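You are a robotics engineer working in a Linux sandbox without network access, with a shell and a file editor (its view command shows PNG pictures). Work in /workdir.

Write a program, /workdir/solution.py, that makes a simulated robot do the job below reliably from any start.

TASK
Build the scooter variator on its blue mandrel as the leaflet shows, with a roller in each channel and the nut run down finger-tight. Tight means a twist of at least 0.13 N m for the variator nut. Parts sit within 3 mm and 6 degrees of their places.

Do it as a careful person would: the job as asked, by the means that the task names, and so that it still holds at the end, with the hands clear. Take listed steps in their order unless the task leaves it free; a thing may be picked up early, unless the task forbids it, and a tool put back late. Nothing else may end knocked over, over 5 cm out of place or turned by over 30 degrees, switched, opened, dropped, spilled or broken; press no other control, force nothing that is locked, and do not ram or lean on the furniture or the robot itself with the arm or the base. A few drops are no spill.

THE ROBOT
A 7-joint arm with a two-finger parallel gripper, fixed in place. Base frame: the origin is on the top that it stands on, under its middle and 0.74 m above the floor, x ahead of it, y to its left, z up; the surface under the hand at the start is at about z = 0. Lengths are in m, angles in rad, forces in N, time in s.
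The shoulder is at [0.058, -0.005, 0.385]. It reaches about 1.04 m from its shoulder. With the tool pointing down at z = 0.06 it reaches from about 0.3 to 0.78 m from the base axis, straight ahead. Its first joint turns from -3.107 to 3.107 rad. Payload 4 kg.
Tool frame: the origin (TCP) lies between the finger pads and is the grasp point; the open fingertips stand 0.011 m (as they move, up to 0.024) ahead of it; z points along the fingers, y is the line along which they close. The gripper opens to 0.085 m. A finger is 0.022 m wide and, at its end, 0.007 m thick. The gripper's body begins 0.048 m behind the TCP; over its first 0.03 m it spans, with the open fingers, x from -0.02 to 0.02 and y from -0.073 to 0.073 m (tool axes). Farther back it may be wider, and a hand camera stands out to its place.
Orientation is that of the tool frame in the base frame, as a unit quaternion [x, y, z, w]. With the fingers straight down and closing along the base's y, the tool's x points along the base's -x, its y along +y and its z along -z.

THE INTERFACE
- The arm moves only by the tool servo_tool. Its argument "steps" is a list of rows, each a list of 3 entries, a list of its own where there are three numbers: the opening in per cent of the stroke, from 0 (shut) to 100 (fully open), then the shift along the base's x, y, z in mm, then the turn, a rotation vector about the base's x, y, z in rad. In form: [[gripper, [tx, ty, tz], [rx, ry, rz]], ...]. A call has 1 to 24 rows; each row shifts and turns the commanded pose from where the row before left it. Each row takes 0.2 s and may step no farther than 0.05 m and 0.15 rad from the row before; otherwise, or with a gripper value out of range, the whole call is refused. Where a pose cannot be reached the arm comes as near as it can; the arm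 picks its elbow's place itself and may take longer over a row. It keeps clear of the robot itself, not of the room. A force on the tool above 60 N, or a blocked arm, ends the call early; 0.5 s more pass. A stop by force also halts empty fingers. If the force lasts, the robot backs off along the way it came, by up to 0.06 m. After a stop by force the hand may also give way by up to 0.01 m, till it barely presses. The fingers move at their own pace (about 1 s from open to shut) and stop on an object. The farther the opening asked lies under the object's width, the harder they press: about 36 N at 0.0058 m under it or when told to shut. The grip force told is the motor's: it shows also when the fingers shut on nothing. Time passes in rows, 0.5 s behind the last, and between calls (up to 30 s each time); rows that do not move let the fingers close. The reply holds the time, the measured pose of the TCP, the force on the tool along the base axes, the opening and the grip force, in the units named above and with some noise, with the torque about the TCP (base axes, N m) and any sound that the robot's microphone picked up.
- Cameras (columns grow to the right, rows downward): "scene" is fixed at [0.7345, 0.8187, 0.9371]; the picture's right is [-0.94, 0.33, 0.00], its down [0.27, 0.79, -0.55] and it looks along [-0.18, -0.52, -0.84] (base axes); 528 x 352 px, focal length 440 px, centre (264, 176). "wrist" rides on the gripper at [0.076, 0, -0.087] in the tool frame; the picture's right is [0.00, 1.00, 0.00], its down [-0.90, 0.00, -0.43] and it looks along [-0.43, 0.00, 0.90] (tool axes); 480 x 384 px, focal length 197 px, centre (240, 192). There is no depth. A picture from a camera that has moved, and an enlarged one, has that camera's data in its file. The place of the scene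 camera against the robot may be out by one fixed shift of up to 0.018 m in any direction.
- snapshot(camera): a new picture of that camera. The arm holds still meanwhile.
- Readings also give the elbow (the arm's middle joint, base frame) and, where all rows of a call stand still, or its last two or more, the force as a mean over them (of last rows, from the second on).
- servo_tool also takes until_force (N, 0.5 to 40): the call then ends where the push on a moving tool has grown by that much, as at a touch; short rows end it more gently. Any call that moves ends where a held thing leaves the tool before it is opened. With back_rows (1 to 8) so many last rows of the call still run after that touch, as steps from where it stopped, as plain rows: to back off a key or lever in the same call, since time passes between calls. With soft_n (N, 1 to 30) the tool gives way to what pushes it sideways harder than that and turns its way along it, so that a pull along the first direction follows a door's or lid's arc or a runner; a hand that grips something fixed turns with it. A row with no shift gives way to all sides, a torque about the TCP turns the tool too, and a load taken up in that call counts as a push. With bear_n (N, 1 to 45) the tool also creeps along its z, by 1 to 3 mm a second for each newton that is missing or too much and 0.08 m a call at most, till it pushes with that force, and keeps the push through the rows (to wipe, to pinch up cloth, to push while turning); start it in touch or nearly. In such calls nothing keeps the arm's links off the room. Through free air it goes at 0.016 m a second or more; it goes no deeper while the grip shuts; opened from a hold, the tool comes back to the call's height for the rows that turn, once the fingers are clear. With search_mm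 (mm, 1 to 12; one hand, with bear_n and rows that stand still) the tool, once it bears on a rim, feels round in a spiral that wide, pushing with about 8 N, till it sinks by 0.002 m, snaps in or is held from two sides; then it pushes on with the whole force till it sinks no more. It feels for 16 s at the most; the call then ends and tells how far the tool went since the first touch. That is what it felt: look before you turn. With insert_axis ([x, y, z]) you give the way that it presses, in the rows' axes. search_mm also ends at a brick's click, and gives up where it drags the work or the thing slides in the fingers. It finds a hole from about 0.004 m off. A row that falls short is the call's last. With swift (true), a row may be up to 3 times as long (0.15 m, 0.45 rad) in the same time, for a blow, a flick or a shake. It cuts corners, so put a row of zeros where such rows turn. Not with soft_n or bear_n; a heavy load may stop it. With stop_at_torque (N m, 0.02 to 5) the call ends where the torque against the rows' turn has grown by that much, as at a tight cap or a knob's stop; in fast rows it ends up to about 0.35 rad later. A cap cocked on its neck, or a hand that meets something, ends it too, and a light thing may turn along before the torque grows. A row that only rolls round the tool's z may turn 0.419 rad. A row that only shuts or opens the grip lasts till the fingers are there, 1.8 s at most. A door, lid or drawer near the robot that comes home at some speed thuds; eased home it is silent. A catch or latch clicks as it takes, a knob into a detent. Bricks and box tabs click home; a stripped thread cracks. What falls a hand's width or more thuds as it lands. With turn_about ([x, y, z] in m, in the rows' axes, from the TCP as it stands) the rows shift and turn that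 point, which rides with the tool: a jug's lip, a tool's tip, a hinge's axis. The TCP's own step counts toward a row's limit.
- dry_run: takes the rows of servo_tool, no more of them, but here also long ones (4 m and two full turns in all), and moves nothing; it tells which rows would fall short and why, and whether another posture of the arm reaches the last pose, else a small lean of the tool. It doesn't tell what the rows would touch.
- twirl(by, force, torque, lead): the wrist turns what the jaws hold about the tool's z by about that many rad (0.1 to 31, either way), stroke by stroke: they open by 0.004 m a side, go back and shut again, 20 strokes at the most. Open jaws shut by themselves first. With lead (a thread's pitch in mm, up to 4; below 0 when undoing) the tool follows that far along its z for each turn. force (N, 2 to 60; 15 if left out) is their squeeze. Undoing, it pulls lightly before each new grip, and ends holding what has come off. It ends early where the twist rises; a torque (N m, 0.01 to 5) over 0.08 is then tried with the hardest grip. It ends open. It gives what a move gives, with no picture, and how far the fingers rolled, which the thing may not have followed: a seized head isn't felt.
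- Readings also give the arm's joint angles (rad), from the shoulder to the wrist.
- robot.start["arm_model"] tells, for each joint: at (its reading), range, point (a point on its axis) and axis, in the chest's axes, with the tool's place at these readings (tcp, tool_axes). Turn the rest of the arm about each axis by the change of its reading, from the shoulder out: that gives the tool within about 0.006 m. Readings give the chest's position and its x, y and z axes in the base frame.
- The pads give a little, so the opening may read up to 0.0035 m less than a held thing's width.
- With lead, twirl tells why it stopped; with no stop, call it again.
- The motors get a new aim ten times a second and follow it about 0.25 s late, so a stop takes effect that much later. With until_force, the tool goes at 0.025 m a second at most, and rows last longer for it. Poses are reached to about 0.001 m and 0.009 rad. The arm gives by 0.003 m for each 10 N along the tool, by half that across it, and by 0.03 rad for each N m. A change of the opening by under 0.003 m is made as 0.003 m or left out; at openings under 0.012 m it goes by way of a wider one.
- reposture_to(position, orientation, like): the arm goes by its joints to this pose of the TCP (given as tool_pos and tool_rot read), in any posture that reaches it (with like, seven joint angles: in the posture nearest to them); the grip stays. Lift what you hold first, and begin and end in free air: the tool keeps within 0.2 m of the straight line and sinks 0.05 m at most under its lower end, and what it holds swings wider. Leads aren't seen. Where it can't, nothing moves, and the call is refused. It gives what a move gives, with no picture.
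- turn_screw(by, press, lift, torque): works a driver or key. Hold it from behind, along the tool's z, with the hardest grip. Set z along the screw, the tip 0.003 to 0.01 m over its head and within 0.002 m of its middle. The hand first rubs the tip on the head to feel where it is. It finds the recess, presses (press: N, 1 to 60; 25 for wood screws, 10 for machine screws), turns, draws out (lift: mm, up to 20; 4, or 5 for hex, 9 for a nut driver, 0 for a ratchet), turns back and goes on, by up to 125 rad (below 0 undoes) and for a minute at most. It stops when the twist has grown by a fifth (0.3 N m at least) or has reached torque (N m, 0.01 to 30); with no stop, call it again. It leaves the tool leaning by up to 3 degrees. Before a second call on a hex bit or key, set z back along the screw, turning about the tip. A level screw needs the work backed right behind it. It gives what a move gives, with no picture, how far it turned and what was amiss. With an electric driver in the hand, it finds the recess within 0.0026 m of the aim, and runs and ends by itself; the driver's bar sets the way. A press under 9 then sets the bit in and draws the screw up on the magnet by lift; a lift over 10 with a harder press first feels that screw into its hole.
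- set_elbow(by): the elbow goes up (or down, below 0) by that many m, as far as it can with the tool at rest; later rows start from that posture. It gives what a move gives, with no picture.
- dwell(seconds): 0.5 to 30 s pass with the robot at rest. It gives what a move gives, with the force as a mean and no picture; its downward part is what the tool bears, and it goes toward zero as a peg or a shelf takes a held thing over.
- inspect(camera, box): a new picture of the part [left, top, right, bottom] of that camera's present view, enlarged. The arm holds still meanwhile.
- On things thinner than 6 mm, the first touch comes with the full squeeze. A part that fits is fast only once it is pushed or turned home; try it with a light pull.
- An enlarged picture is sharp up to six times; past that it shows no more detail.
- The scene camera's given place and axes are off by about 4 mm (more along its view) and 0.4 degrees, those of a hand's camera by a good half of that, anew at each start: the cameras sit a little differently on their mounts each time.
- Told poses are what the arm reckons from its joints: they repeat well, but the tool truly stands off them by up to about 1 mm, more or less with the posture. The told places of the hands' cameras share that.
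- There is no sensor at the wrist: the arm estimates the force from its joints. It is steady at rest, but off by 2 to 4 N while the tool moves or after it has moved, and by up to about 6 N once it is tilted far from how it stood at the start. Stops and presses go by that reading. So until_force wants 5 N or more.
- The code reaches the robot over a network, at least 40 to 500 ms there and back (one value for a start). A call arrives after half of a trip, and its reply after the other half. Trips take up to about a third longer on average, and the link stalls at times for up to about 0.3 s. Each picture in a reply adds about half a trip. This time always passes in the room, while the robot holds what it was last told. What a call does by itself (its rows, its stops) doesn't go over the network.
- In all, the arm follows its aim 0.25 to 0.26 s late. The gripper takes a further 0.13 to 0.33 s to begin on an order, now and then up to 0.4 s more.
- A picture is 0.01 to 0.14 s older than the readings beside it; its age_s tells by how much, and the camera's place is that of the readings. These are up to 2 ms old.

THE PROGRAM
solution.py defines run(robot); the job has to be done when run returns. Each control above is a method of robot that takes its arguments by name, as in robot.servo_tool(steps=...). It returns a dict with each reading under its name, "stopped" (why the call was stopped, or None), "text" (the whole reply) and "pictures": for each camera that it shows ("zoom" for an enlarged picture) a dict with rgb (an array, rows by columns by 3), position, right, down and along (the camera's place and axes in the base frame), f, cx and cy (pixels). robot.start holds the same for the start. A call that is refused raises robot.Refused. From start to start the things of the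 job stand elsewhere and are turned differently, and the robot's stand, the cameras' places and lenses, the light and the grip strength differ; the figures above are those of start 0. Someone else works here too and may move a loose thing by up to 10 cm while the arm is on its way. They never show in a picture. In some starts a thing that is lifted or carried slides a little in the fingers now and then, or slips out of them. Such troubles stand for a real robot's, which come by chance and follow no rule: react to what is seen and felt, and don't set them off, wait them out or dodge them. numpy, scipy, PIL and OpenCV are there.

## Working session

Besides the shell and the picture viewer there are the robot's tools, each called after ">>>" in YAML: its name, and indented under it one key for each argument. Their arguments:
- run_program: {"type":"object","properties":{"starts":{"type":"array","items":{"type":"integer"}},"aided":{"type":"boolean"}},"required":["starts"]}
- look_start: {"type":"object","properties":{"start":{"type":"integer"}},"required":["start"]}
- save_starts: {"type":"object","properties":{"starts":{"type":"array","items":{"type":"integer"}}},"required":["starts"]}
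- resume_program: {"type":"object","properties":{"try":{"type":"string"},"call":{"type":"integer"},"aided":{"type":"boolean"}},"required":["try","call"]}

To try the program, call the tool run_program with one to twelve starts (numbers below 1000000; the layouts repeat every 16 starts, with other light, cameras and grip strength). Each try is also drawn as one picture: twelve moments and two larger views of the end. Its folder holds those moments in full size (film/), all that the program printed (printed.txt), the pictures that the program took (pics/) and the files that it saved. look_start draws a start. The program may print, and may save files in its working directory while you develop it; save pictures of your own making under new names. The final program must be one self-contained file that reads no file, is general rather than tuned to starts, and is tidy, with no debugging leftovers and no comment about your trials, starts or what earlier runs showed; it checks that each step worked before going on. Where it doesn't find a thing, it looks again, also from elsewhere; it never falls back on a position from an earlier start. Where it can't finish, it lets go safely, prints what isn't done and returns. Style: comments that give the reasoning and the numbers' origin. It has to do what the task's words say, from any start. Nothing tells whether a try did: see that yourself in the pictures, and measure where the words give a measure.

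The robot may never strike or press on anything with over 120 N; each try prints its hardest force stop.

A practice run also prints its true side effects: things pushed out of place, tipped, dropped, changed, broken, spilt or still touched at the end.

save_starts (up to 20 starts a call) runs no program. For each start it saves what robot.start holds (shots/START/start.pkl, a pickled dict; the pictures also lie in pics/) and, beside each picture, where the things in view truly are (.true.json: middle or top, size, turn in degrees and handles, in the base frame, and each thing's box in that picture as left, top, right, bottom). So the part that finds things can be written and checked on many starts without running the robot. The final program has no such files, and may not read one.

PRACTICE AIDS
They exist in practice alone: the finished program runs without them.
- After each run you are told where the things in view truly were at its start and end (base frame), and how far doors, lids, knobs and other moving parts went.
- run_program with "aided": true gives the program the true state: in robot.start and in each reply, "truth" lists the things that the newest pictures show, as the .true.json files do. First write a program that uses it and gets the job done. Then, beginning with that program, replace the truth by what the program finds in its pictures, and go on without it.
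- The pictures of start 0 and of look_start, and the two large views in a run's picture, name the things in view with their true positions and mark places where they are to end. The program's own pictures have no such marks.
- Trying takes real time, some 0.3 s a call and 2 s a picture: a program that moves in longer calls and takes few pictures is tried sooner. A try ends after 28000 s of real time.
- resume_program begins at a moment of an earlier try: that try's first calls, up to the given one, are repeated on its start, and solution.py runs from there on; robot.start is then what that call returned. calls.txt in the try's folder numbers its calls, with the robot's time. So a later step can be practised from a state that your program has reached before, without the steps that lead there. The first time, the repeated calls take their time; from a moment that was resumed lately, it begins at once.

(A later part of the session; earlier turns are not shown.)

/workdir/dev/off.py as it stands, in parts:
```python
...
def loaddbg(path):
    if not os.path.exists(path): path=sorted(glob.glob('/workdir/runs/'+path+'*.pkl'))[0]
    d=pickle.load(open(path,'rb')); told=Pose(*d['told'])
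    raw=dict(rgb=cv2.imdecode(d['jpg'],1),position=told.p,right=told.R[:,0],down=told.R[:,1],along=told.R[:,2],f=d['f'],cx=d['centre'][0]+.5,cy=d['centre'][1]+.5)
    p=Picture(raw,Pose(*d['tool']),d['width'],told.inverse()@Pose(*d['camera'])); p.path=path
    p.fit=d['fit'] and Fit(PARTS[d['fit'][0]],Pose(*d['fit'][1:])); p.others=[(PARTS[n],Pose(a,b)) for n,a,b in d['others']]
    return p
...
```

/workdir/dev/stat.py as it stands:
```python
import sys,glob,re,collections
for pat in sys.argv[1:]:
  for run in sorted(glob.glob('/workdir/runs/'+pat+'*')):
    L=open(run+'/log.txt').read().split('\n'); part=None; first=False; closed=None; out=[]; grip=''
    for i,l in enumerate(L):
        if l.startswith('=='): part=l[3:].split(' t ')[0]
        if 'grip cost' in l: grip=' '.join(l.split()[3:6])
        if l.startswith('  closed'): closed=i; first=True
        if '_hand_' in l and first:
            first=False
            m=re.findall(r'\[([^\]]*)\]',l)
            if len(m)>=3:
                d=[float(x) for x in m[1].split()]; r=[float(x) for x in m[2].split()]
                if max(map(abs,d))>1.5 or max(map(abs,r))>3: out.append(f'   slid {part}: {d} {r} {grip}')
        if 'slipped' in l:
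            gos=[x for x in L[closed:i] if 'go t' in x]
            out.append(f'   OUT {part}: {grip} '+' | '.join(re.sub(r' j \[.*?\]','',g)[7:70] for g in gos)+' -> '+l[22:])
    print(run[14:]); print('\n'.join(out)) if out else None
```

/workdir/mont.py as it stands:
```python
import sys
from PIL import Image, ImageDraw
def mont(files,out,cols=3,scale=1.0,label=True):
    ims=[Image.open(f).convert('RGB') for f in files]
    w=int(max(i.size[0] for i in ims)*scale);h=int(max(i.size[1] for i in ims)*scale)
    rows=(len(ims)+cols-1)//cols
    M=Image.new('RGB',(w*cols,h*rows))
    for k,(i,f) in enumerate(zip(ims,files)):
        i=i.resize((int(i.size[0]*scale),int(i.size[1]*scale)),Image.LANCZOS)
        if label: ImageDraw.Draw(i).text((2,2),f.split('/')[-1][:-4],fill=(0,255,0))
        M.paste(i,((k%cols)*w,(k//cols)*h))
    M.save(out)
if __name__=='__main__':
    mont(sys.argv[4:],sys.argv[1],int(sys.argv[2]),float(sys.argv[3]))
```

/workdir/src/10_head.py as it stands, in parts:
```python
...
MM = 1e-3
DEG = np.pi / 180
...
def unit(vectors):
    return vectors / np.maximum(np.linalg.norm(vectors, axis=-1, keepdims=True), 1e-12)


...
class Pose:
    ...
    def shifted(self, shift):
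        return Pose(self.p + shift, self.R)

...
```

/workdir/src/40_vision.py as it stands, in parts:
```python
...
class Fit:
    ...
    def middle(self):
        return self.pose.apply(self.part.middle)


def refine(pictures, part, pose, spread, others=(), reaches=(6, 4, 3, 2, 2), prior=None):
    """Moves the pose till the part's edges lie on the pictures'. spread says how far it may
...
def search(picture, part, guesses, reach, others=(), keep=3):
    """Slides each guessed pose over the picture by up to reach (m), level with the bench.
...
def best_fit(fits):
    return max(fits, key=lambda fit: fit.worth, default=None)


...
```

```bash
cd /workdir && grep -v "  go t" runs/019_start2/log.txt | awk '/== ramp plate 0/,/== slide guide/' | cut -c1-150; python mont.py pics/a.png 4 1 runs/019_start7/d033*.jpg runs/019_start7/d034*.jpg runs/019_start12/d038*.jpg runs/019_start12/d039*.jpg runs/019_start13/d060*.jpg runs/019_start2/d087*.jpg runs/019_start2/d088*.jpg runs/019_start8/d018*.jpg
```

```text
== ramp plate 0 t 909
  d073_find_ramp 0.997 at [299.1 411.0 8.1] 0.921 []
  grip cost 0.0129 yaw/tilt -29.4 0 open 0.0422 turn None r 0.475
  d074_hover_ramp 0.952 at [299.1 410.4 8.9] [0.03 -0.60 0.79]
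  lower  miss [-0.02 0.34 0.60] [-0.9, 0.8, 3.2]
  closed 30 for 30.2 39.6
  d075_hand_ramp 0.787 at [295.5 549.6 163.8] [0.60 -0.76 3.7] [-0.48 0.10 -0.59] SLID
  d076_turn_sliding 0.827 at [295.7 549.2 88.4] 0.0103 [0.51 -0.19 67.0]
  lower stopped in row 12: the force on the tool changed by as much  miss [-0.58 0.59 13.4] [0.2, -1.0, 0.4]
  reached 11.4 over seat; left 11.4
  d077_hand_ramp 0.789 at [295.8 548.9 168.2] [-0.10 0.02 0.07] [-0.05 0.01 2.3] 
  d078_turn_sliding 0.818 at [295.5 549.2 88.5] -0.056 [0.27 -0.21 67.2]
  lower stopped in row 12: the force on the tool changed by as much  miss [-0.80 0.16 12.9] [-0.8, 0.9, 1.1]
  reached 10.9 over seat; left 10.9
  d079_hand_ramp 0.767 at [297.0 548.6 167.6] [0.60 0.04 0.07] [-0.45 0.60 2.7] 
  d080_turn_sliding 0.867 at [295.9 549.2 88.6] -0.28 [0.66 -0.13 67.2]
  lower stopped in row 12: the force on the tool changed by as much  miss [-1.00 1.2 12.9] [-1.2, 0.5, 1.5]
  reached 10.9 over seat; left 10.9
  d081_hand_ramp 0.776 at [296.3 549.3 168.0] [0.13 -0.01 -0.37] [-0.05 0.12 2.2] 
  d082_turn_sliding 0.856 at [296.0 549.1 88.4] -0.0949 [0.80 -0.31 67.0]
  lower stopped in row 12: the force on the tool changed by as much  miss [-0.83 0.06 12.9] [-0.1, -0.8, 3.9]
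  reached 10.9 over seat; left 10.9
  d083_hand_ramp 0.799 at [296.8 549.9 168.2] [-0.08 0.02 -0.02] [-0.11 0.36 1.0] 
  d084_turn_sliding 0.879 at [295.7 549.3 88.5] -0.0636 [0.43 -0.13 67.2]
  lower stopped in row 12: the force on the tool changed by as much  miss [0.33 0.58 11.9] [-2.4, 0.9, -0.2]
  reached 9.94 over seat; left 9.94
  d085_hand_ramp 0.803 at [296.2 549.1 169.8] [0.07 -0.00 -0.66] [0.10 0.19 0.03] 
  d086_turn_sliding 0.773 at [295.7 549.3 88.6] -3.85 [0.44 -0.11 67.2]
  lower stopped in row 12: the force on the tool changed by as much  miss [-1.5 0.08 12.6] [-0.5, -0.9, 3.0]
  reached 10.6 over seat; left 10.6
  d087_hand_ramp 0.796 at [297.8 548.8 167.9] [0.36 -0.01 -0.46] [0.02 -0.03 -0.33] 
  d088_turn_sliding 0.866 at [295.4 549.4 88.5] 0.0091 [0.12 0.02 67.2]
  lower stopped in row 12: the force on the tool changed by as much  miss [-0.07 -0.24 12.7] [-0.9, -0.4, 1.6]
  reached 10.8 over seat; left 10.7
SETBACK it won't go into its place at [297.6 548.7 192.9]
  aside [0.61 0.22 0.03] 0
  lower  miss [0.09 0.35 0.94] [1.5, -0.6, 2.3]
== ramp plate 1 t 1069
  d089_find_ramp 0.966 at [607.1 221.7 8.2] 0.872 []
  grip cost 0.00527 yaw/tilt -14.7 0 open 0.0422 turn None r 0.59
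  d090_hover_ramp 0.941 at [606.5 221.6 8.9] [-0.59 -0.08 0.68]
  lower  miss [-0.10 -0.04 -0.61] [0.9, -0.2, 3.3]
  closed 30 for 30.2 40
  d091_hand_ramp 0.912 at [295.3 549.2 167.9] [0.34 -0.77 0.20] [-0.19 0.20 -0.14] 
  d092_turn_sliding 0.819 at [295.6 549.4 88.4] -0.0141 [0.40 0.02 67.0]
  lower  miss [-0.45 0.31 1.5] [-1.7, 0.6, 5.2]
  reached -0.486 over seat; left -0.485
  d093_check_ramp 0.944 at [295.6 549.6 106.7] [True, True, True]
  off [0.32 0.22 -0.22] 115
STATE 12 call 547
== slide guide 0 t 1132
```

View /workdir/pics/a.png

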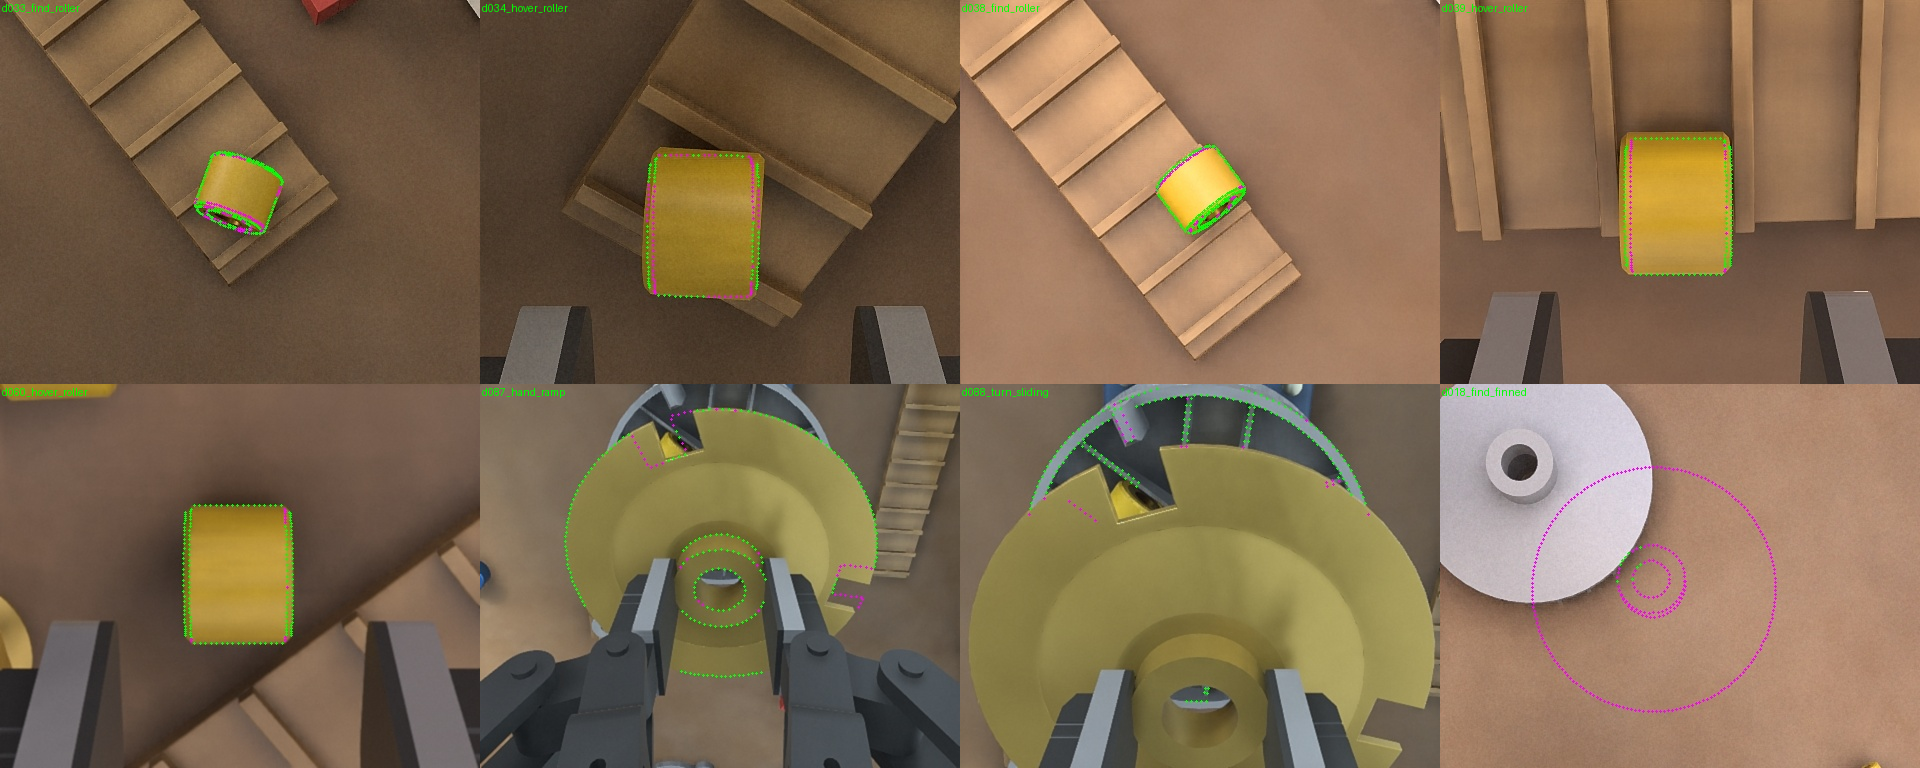

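```bash
cd /workdir && cat > dev/t1.py <<'E'
from off import *
import collections
S=collections.defaultdict(list)
for run in sorted(glob.glob('/workdir/runs/01[89]*')):
    F=sorted(glob.glob(run+'/d*.pkl'))
    for a,b in zip(F,F[1:]):
        if '_find_' in a and '_hover_' in b and 'roller' in a:
            p,q=loaddbg(a),loaddbg(b); part=p.fit.part
            if q.fit.share<0.3: continue
            # single view, free z
            ray=unit(q.fit.middle-q.camera.p)
            one=best_fit([refine([q],part,q.fit.pose.shifted(ray*dz*MM/ray[2]),(0.01,0.01,0.004,0.004,0.004,0.3),q.others,(4,3,2,2)) for dz in (0,3,6)])
            two=best_fit([refine([p,q],part,q.fit.pose.shifted(ray*dz*MM/ray[2]),(0.01,0.01,0.004,0.004,0.004,0.3),q.others,(4,3,2,2)) for dz in (0,3,6)])
            ang=np.arccos(unit(p.fit.middle-p.camera.p)@ray)/DEG
            S['one'].append(one.middle[2]/MM); S['two'].append(two.middle[2]/MM)
            if one.middle[2]>0.0125 or two.middle[2]>0.012: print(a[14:38],'%.0f'%ang,'one %.1f %.2f two %.1f %.2f'%(one.middle[2]/MM,one.share,two.middle[2]/MM,two.share),'was %.2f'%q.fit.share)
for k,v in S.items(): print(k,np.percentile(v,[0,5,25,50,75,95]))
E
cd dev && python t1.py
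```

```text
(no output)
```

```bash
cd /workdir && mv dev/stat.py dev/slips.py && cd dev && python t1.py; echo rc $?; ls ../runs/019_start7/d03[34]*; python -c "
import glob; print(len(glob.glob('/workdir/runs/01[89]*')))"; head -3 t1.py
```

```text
rc 0
../runs/019_start7/d033_find_roller.jpg
../runs/019_start7/d033_find_roller.pkl
../runs/019_start7/d034_hover_roller.jpg
../runs/019_start7/d034_hover_roller.pkl
20
from off import *
import collections
S=collections.defaultdict(list)
```

```bash
cd /workdir/dev && sed -i 's/if q.fit.share<0.3: continue/q.fit=refine([q],part,q.fit.pose,(1e-5,)*6,q.others,(2,))/' t1.py && python t1.py
```

```text
018_start6/d059_find_rol 18 one 11.6 1.00 two 12.2 0.70 was 0.99
018_start6/d065_find_rol 40 one 11.4 0.97 two 12.4 0.70 was 0.97
018_start7/d033_find_rol 36 one 11.7 0.66 two 17.8 0.60 was 0.63
018_start7/d039_find_rol 29 one 11.7 0.89 two 13.1 0.59 was 0.89
018_start7/d051_find_rol 29 one 13.1 0.98 two 11.4 0.85 was 0.98
018_start7/d057_find_rol 49 one 11.9 0.94 two 12.3 0.63 was 0.95
018_start7/d061_find_rol 40 one 11.9 0.97 two 12.3 0.88 was 0.97
018_start7/d067_find_rol 28 one 11.9 0.88 two 12.1 0.83 was 0.88
019_start10/d056_find_ro 35 one 11.4 0.94 two 12.0 0.72 was 0.94
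019_start12/d032_find_ro 28 one 11.4 0.96 two 12.3 0.86 was 0.96
019_start12/d038_find_ro 21 one 9.1 0.73 two 13.7 0.68 was 0.73
019_start12/d040_find_ro 26 one 16.2 0.91 two 16.5 0.82 was 0.75
019_start12/d060_find_ro 26 one 11.2 0.97 two 12.5 0.80 was 0.96
019_start13/d045_find_ro 8 one 11.3 0.87 two 13.8 0.75 was 0.86
019_start15/d066_find_ro 19 one 11.1 0.92 two 13.0 0.82 was 0.91
019_start5/d042_find_rol 31 one 11.8 0.96 two 12.2 0.77 was 0.96
019_start7/d033_find_rol 36 one 17.9 0.82 two 18.3 0.71 was 0.49
019_start7/d035_find_rol 24 one 10.4 0.55 two 15.5 0.35 was 0.54
019_start7/d058_find_rol 29 one 12.8 0.99 two 11.0 0.84 was 0.99
019_start7/d070_find_rol 49 one 10.6 0.97 two 12.1 0.62 was 0.97
019_start8/d066_find_rol 20 one 11.3 0.80 two 12.3 0.72 was 0.80
one [ 8.3436 10.6272 11.1607 11.3868 11.6382 12.0496]
two [ 8.462   9.9276 10.4908 10.9629 11.5461 13.5523]
```

```bash
cd /workdir && cat > dev/t1.py <<'E'
from off import *
import collections
S=collections.defaultdict(list)
for run in sorted(glob.glob('/workdir/runs/01[89]*')):
    F=sorted(glob.glob(run+'/d*.pkl'))
    for a,b in zip(F,F[1:]):
        if '_find_' in a and '_hover_' in b and 'roller' in a:
            p,q=loaddbg(a),loaddbg(b); part=p.fit.part
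            ray=unit(p.fit.middle-p.camera.p); R=[]
            for dz in (0,0.006):
                start=p.fit.pose.shifted(ray*dz/ray[2])
                spread=(0.01,0.01,0.0004,0.004,0.004,0.3) if dz==0 else (0.01,0.01,0.001,0.1,0.1,0.3)
                R.append(best_fit([refine([q],part,g,spread,q.others) for g in search(q,part,[start],0.006,q.others,keep=2)]))
            d=R[1].worth-R[0].worth; S['d'].append(d)
            if d>-10: print(a[14:38],' '.join('z %.1f sh %.2f w %.0f |'%(r.middle[2]/MM,r.share,r.worth) for r in R), 'lean',np.arcsin(R[1].pose.R[2,2])/DEG)
for k,v in S.items(): print(k,np.percentile(v,[0,5,25,50,75,95]))
E
cd dev && python t1.py
```

```text
018_start1/d032_find_rol z 11.1 sh 0.92 w 106 | z 11.4 sh 0.92 w 105 | lean -0.174906459139181
018_start1/d038_find_rol z 11.5 sh 0.86 w 103 | z 12.2 sh 0.86 w 103 | lean -0.07213212563512048
018_start1/d044_find_rol z 11.4 sh 0.87 w 97 | z 11.9 sh 0.87 w 97 | lean -0.035392770198670674
018_start1/d050_find_rol z 11.1 sh 0.82 w 66 | z 12.8 sh 0.83 w 60 | lean -0.1953806051616518
018_start1/d052_find_rol z 11.4 sh 0.97 w 125 | z 11.9 sh 0.97 w 127 | lean 0.001462164693998604
018_start1/d058_find_rol z 11.4 sh 0.89 w 102 | z 11.9 sh 0.89 w 102 | lean 0.05538074040730977
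018_start1/d064_find_rol z 11.1 sh 0.79 w 155 | z 11.4 sh 0.81 w 160 | lean -0.08461860893562236
018_start1/d066_find_rol z 11.4 sh 0.95 w 114 | z 11.8 sh 0.96 w 116 | lean -0.18929508819999694
018_start11/d034_find_ro z 11.1 sh 0.91 w 105 | z 11.6 sh 0.91 w 105 | lean -0.08309220621166528
018_start11/d040_find_ro z 11.2 sh 0.83 w 160 | z 11.8 sh 0.83 w 163 | lean -0.06318456003809733
018_start11/d042_find_ro z 11.0 sh 0.97 w 117 | z 11.4 sh 0.97 w 116 | lean 0.03191381831189829
018_start11/d048_find_ro z 10.8 sh 0.78 w 145 | z 11.2 sh 0.79 w 147 | lean -0.10091427068483375
018_start11/d050_find_ro z 10.9 sh 0.97 w 117 | z 11.3 sh 0.97 w 116 | lean -0.03299677155540256
018_start11/d056_find_ro z 10.9 sh 0.98 w 118 | z 11.6 sh 0.96 w 114 | lean -0.09112835693336536
018_start11/d062_find_ro z 10.7 sh 0.98 w 118 | z 11.5 sh 0.97 w 115 | lean 0.04830724334503607
018_start11/d068_find_ro z 11.2 sh 0.96 w 115 | z 11.4 sh 0.96 w 113 | lean 0.05769142029321211
018_start15/d039_find_ro z 11.0 sh 0.93 w 109 | z 11.2 sh 0.93 w 109 | lean 0.08985428227390357
018_start15/d041_find_ro z 10.7 sh 0.86 w 173 | z 11.0 sh 0.86 w 172 | lean -0.016513720871675585
018_start15/d043_find_ro z 10.9 sh 0.98 w 118 | z 11.3 sh 0.98 w 118 | lean 0.028420430038562802
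018_start15/d051_find_ro z 10.9 sh 0.91 w 113 | z 11.5 sh 0.91 w 115 | lean -0.18575772969987014
018_start15/d057_find_ro z 8.4 sh 0.75 w 96 | z 8.9 sh 0.75 w 96 | lean 88.51999229774513
018_start6/d033_find_rol z 11.3 sh 0.95 w 112 | z 11.5 sh 0.94 w 109 | lean -0.013721574869619162
018_start6/d039_find_rol z 11.5 sh 0.95 w 121 | z 11.9 sh 0.94 w 112 | lean -0.002358886533804617
018_start6/d045_find_rol z 11.3 sh 0.93 w 109 | z 11.8 sh 0.93 w 109 | lean 0.0934491465111843
018_start6/d051_find_rol z 11.2 sh 0.84 w 173 | z 11.5 sh 0.84 w 173 | lean 0.0254836425893481
018_start6/d053_find_rol z 11.3 sh 0.97 w 117 | z 11.7 sh 0.98 w 118 | lean 0.14406105223582946
018_start6/d059_find_rol z 11.3 sh 0.99 w 130 | z 11.8 sh 0.99 w 128 | lean 0.14568686991005664
018_start6/d065_find_rol z 11.2 sh 0.97 w 118 | z 11.5 sh 0.98 w 119 | lean -0.029056982634875484
018_start7/d033_find_rol z 10.9 sh 0.65 w 61 | z 18.9 sh 0.93 w 121 | lean 3.5422489034133346
018_start7/d039_find_rol z 11.5 sh 0.89 w 109 | z 11.8 sh 0.89 w 101 | lean 0.15076166340435077
018_start7/d045_find_rol z 11.3 sh 0.99 w 121 | z 11.5 sh 0.99 w 121 | lean -0.11296201456602578
018_start7/d051_find_rol z 12.5 sh 0.98 w 127 | z 13.2 sh 0.98 w 127 | lean -0.06744638100263305
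018_start7/d057_find_rol z 11.7 sh 0.95 w 112 | z 12.0 sh 0.94 w 112 | lean -0.06192861064596677
018_start7/d061_find_rol z 11.6 sh 0.97 w 129 | z 12.1 sh 0.97 w 129 | lean 0.08919987862808355
018_start7/d067_find_rol z 11.6 sh 0.88 w 109 | z 12.1 sh 0.88 w 107 | lean 0.03220160242313056
019_start0/d034_find_rol z 11.4 sh 0.92 w 108 | z 11.9 sh 0.92 w 108 | lean 0.033890064266720366
019_start0/d040_find_rol z 11.4 sh 0.91 w 107 | z 12.0 sh 0.91 w 107 | lean 0.03483235063672324
019_start0/d046_find_rol z 11.2 sh 0.91 w 112 | z 11.6 sh 0.93 w 109 | lean -0.10357005144282001
019_start0/d052_find_rol z 11.4 sh 0.98 w 126 | z 11.8 sh 0.98 w 127 | lean -0.17652490206481788
019_start0/d058_find_rol z 11.2 sh 0.88 w 178 | z 11.7 sh 0.89 w 178 | lean -0.08716643788314998
019_start0/d060_find_rol z 11.3 sh 0.92 w 115 | z 11.7 sh 0.92 w 115 | lean 0.40881606082601135
019_start0/d066_find_rol z 11.4 sh 0.92 w 108 | z 11.9 sh 0.91 w 106 | lean -0.12203491502253473
019_start10/d036_find_ro z 11.3 sh 0.96 w 114 | z 11.9 sh 0.96 w 113 | lean -0.15598742141694405
019_start10/d043_find_ro z 11.4 sh 0.92 w 107 | z 11.9 sh 0.92 w 106 | lean 0.13718023830998904
019_start10/d050_find_ro z 11.2 sh 0.89 w 100 | z 11.9 sh 0.87 w 98 | lean -0.16484197862826508
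019_start10/d056_find_ro z 11.2 sh 0.94 w 111 | z 11.6 sh 0.95 w 111 | lean -0.11756894881231751
019_start10/d062_find_ro z 11.3 sh 0.90 w 102 | z 11.8 sh 0.91 w 104 | lean -0.09578773597262055
019_start12/d032_find_ro z 11.1 sh 0.96 w 113 | z 11.7 sh 0.94 w 110 | lean 0.03976271127876717
019_start12/d038_find_ro z 9.6 sh 0.73 w 69 | z 16.5 sh 0.91 w 106 | lean -0.2552174515307572
019_start12/d040_find_ro z 13.6 sh 0.75 w 78 | z 16.2 sh 0.92 w 115 | lean 0.3829819760655778
019_start12/d047_find_ro z 11.1 sh 0.88 w 99 | z 11.6 sh 0.87 w 95 | lean -0.02305995356539848
019_start12/d054_find_ro z 11.0 sh 0.96 w 114 | z 11.4 sh 0.96 w 114 | lean 0.020113279259226617
019_start12/d060_find_ro z 11.0 sh 0.96 w 122 | z 11.7 sh 0.97 w 122 | lean 0.06764050728795495
019_start13/d033_find_ro z 11.2 sh 0.92 w 111 | z 11.5 sh 0.93 w 109 | lean 0.17252967235724656
019_start13/d045_find_ro z 10.8 sh 0.86 w 148 | z 11.7 sh 0.86 w 148 | lean -0.0116678109411921
019_start13/d047_find_ro z 11.0 sh 0.96 w 123 | z 11.5 sh 0.96 w 123 | lean -0.14877752339052663
019_start13/d053_find_ro z 11.1 sh 0.97 w 124 | z 11.9 sh 0.98 w 121 | lean -0.26758233510381685
019_start13/d059_find_ro z 11.1 sh 0.92 w 109 | z 11.6 sh 0.92 w 108 | lean 0.01776204180037683
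019_start13/d061_find_ro z 11.1 sh 0.86 w 101 | z 11.6 sh 0.87 w 103 | lean 0.07845316321391783
019_start15/d038_find_ro z 10.8 sh 0.87 w 177 | z 11.1 sh 0.86 w 175 | lean 0.032637046738603
019_start15/d040_find_ro z 11.0 sh 0.99 w 121 | z 11.3 sh 0.98 w 119 | lean -0.007839532139315718
019_start15/d046_find_ro z 8.3 sh 0.79 w 124 | z 8.7 sh 0.80 w 126 | lean 89.8206009829221
019_start15/d048_find_ro z 11.2 sh 0.89 w 108 | z 11.7 sh 0.88 w 107 | lean -0.141217474037437
019_start15/d054_find_ro z 10.8 sh 0.93 w 120 | z 11.4 sh 0.94 w 112 | lean 0.15265619542171355
019_start15/d060_find_ro z 11.1 sh 0.94 w 118 | z 11.3 sh 0.93 w 110 | lean 0.01539831164512992
019_start15/d066_find_ro z 11.0 sh 0.92 w 187 | z 11.5 sh 0.92 w 188 | lean 0.0009716991138704791
019_start15/d068_find_ro z 11.1 sh 0.98 w 118 | z 11.4 sh 0.97 w 117 | lean 0.07223529578137444
019_start15/d074_find_ro z 11.1 sh 0.96 w 124 | z 11.3 sh 0.96 w 115 | lean -0.1686427010028966
019_start2/d037_find_rol z 11.4 sh 0.96 w 121 | z 12.0 sh 0.96 w 117 | lean 0.06509224805333069
019_start2/d043_find_rol z 11.3 sh 0.95 w 122 | z 12.1 sh 0.96 w 122 | lean -0.2890277791932239
019_start2/d049_find_rol z 11.4 sh 0.94 w 118 | z 11.8 sh 0.94 w 111 | lean -0.036269587044364344
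019_start2/d055_find_rol z 11.3 sh 1.00 w 121 | z 11.8 sh 0.99 w 118 | lean -0.15749678593752073
019_start2/d061_find_rol z 11.4 sh 0.95 w 120 | z 12.0 sh 0.95 w 122 | lean -0.15296080769653322
019_start3/d036_find_rol z 10.6 sh 0.88 w 154 | z 11.5 sh 0.87 w 151 | lean 0.12208774785952763
019_start3/d048_find_rol z 10.8 sh 0.82 w 159 | z 11.4 sh 0.82 w 160 | lean 0.18524981867421383
019_start3/d050_find_rol z 11.0 sh 0.95 w 113 | z 11.4 sh 0.94 w 111 | lean 0.0008667774596670453
019_start3/d056_find_rol z 11.0 sh 0.88 w 98 | z 11.4 sh 0.89 w 100 | lean -0.05948680176831442
019_start3/d062_find_rol z 11.0 sh 0.91 w 105 | z 11.4 sh 0.92 w 106 | lean 0.044790863235886026
019_start3/d068_find_rol z 10.8 sh 0.90 w 110 | z 11.5 sh 0.89 w 101 | lean -0.05046040000374657
019_start5/d034_find_rol z 11.5 sh 0.94 w 124 | z 12.1 sh 0.94 w 124 | lean -0.36362258496932776
019_start5/d042_find_rol z 11.4 sh 0.96 w 134 | z 12.3 sh 0.96 w 133 | lean 0.49715558140137434
019_start5/d048_find_rol z 11.3 sh 0.91 w 117 | z 11.8 sh 0.91 w 117 | lean -0.3856054273163805
019_start5/d054_find_rol z 11.6 sh 0.80 w 159 | z 11.9 sh 0.81 w 163 | lean 0.14225120189020166
019_start5/d056_find_rol z 11.7 sh 0.96 w 126 | z 12.4 sh 0.95 w 125 | lean 0.09029783947273207
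019_start5/d064_find_rol z 11.5 sh 0.88 w 111 | z 12.0 sh 0.89 w 112 | lean 0.10152997375941585
019_start5/d070_find_rol z 11.1 sh 0.93 w 120 | z 11.4 sh 0.93 w 120 | lean -0.27659397104490563
019_start7/d033_find_rol z 10.8 sh 0.47 w 20 | z 18.0 sh 0.93 w 117 | lean 3.3988020950431053
019_start7/d035_find_rol z 10.3 sh 0.56 w 42 | z 18.5 sh 0.86 w 105 | lean 3.29594114547312
019_start7/d038_find_rol z 11.2 sh 0.94 w 122 | z 11.6 sh 0.94 w 119 | lean -0.023352205036570043
019_start7/d044_find_rol z 10.9 sh 0.90 w 110 | z 11.3 sh 0.90 w 111 | lean 0.08357008058067561
019_start7/d052_find_rol z 11.1 sh 0.98 w 118 | z 11.5 sh 0.98 w 118 | lean -0.11740256414460984
019_start7/d058_find_rol z 12.3 sh 0.99 w 120 | z 13.0 sh 0.98 w 119 | lean -0.07347158035589561
019_start7/d064_find_rol z 11.2 sh 0.79 w 82 | z 11.7 sh 0.80 w 85 | lean -0.33632835712034814
019_start7/d070_find_rol z 10.6 sh 0.97 w 117 | z 10.7 sh 0.97 w 117 | lean 0.046045092617511635
019_start8/d036_find_rol z 11.1 sh 0.93 w 128 | z 11.6 sh 0.93 w 128 | lean 0.3638636701191075
019_start8/d042_find_rol z 11.0 sh 0.88 w 108 | z 11.7 sh 0.87 w 107 | lean -0.4428544254374429
019_start8/d048_find_rol z 10.7 sh 0.91 w 119 | z 11.0 sh 0.92 w 120 | lean -0.3813737505271953
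019_start8/d054_find_rol z 10.9 sh 0.89 w 115 | z 11.4 sh 0.92 w 119 | lean -0.361193434467508
019_start8/d060_find_rol z 11.2 sh 0.89 w 122 | z 11.9 sh 0.90 w 123 | lean -0.4976487986401622
019_start8/d066_find_rol z 11.0 sh 0.80 w 95 | z 12.0 sh 0.80 w 94 | lean -0.6251979114917418
d [-65.4102  -9.1243  -1.9434  -0.2842   0.8991   5.163 ]
```

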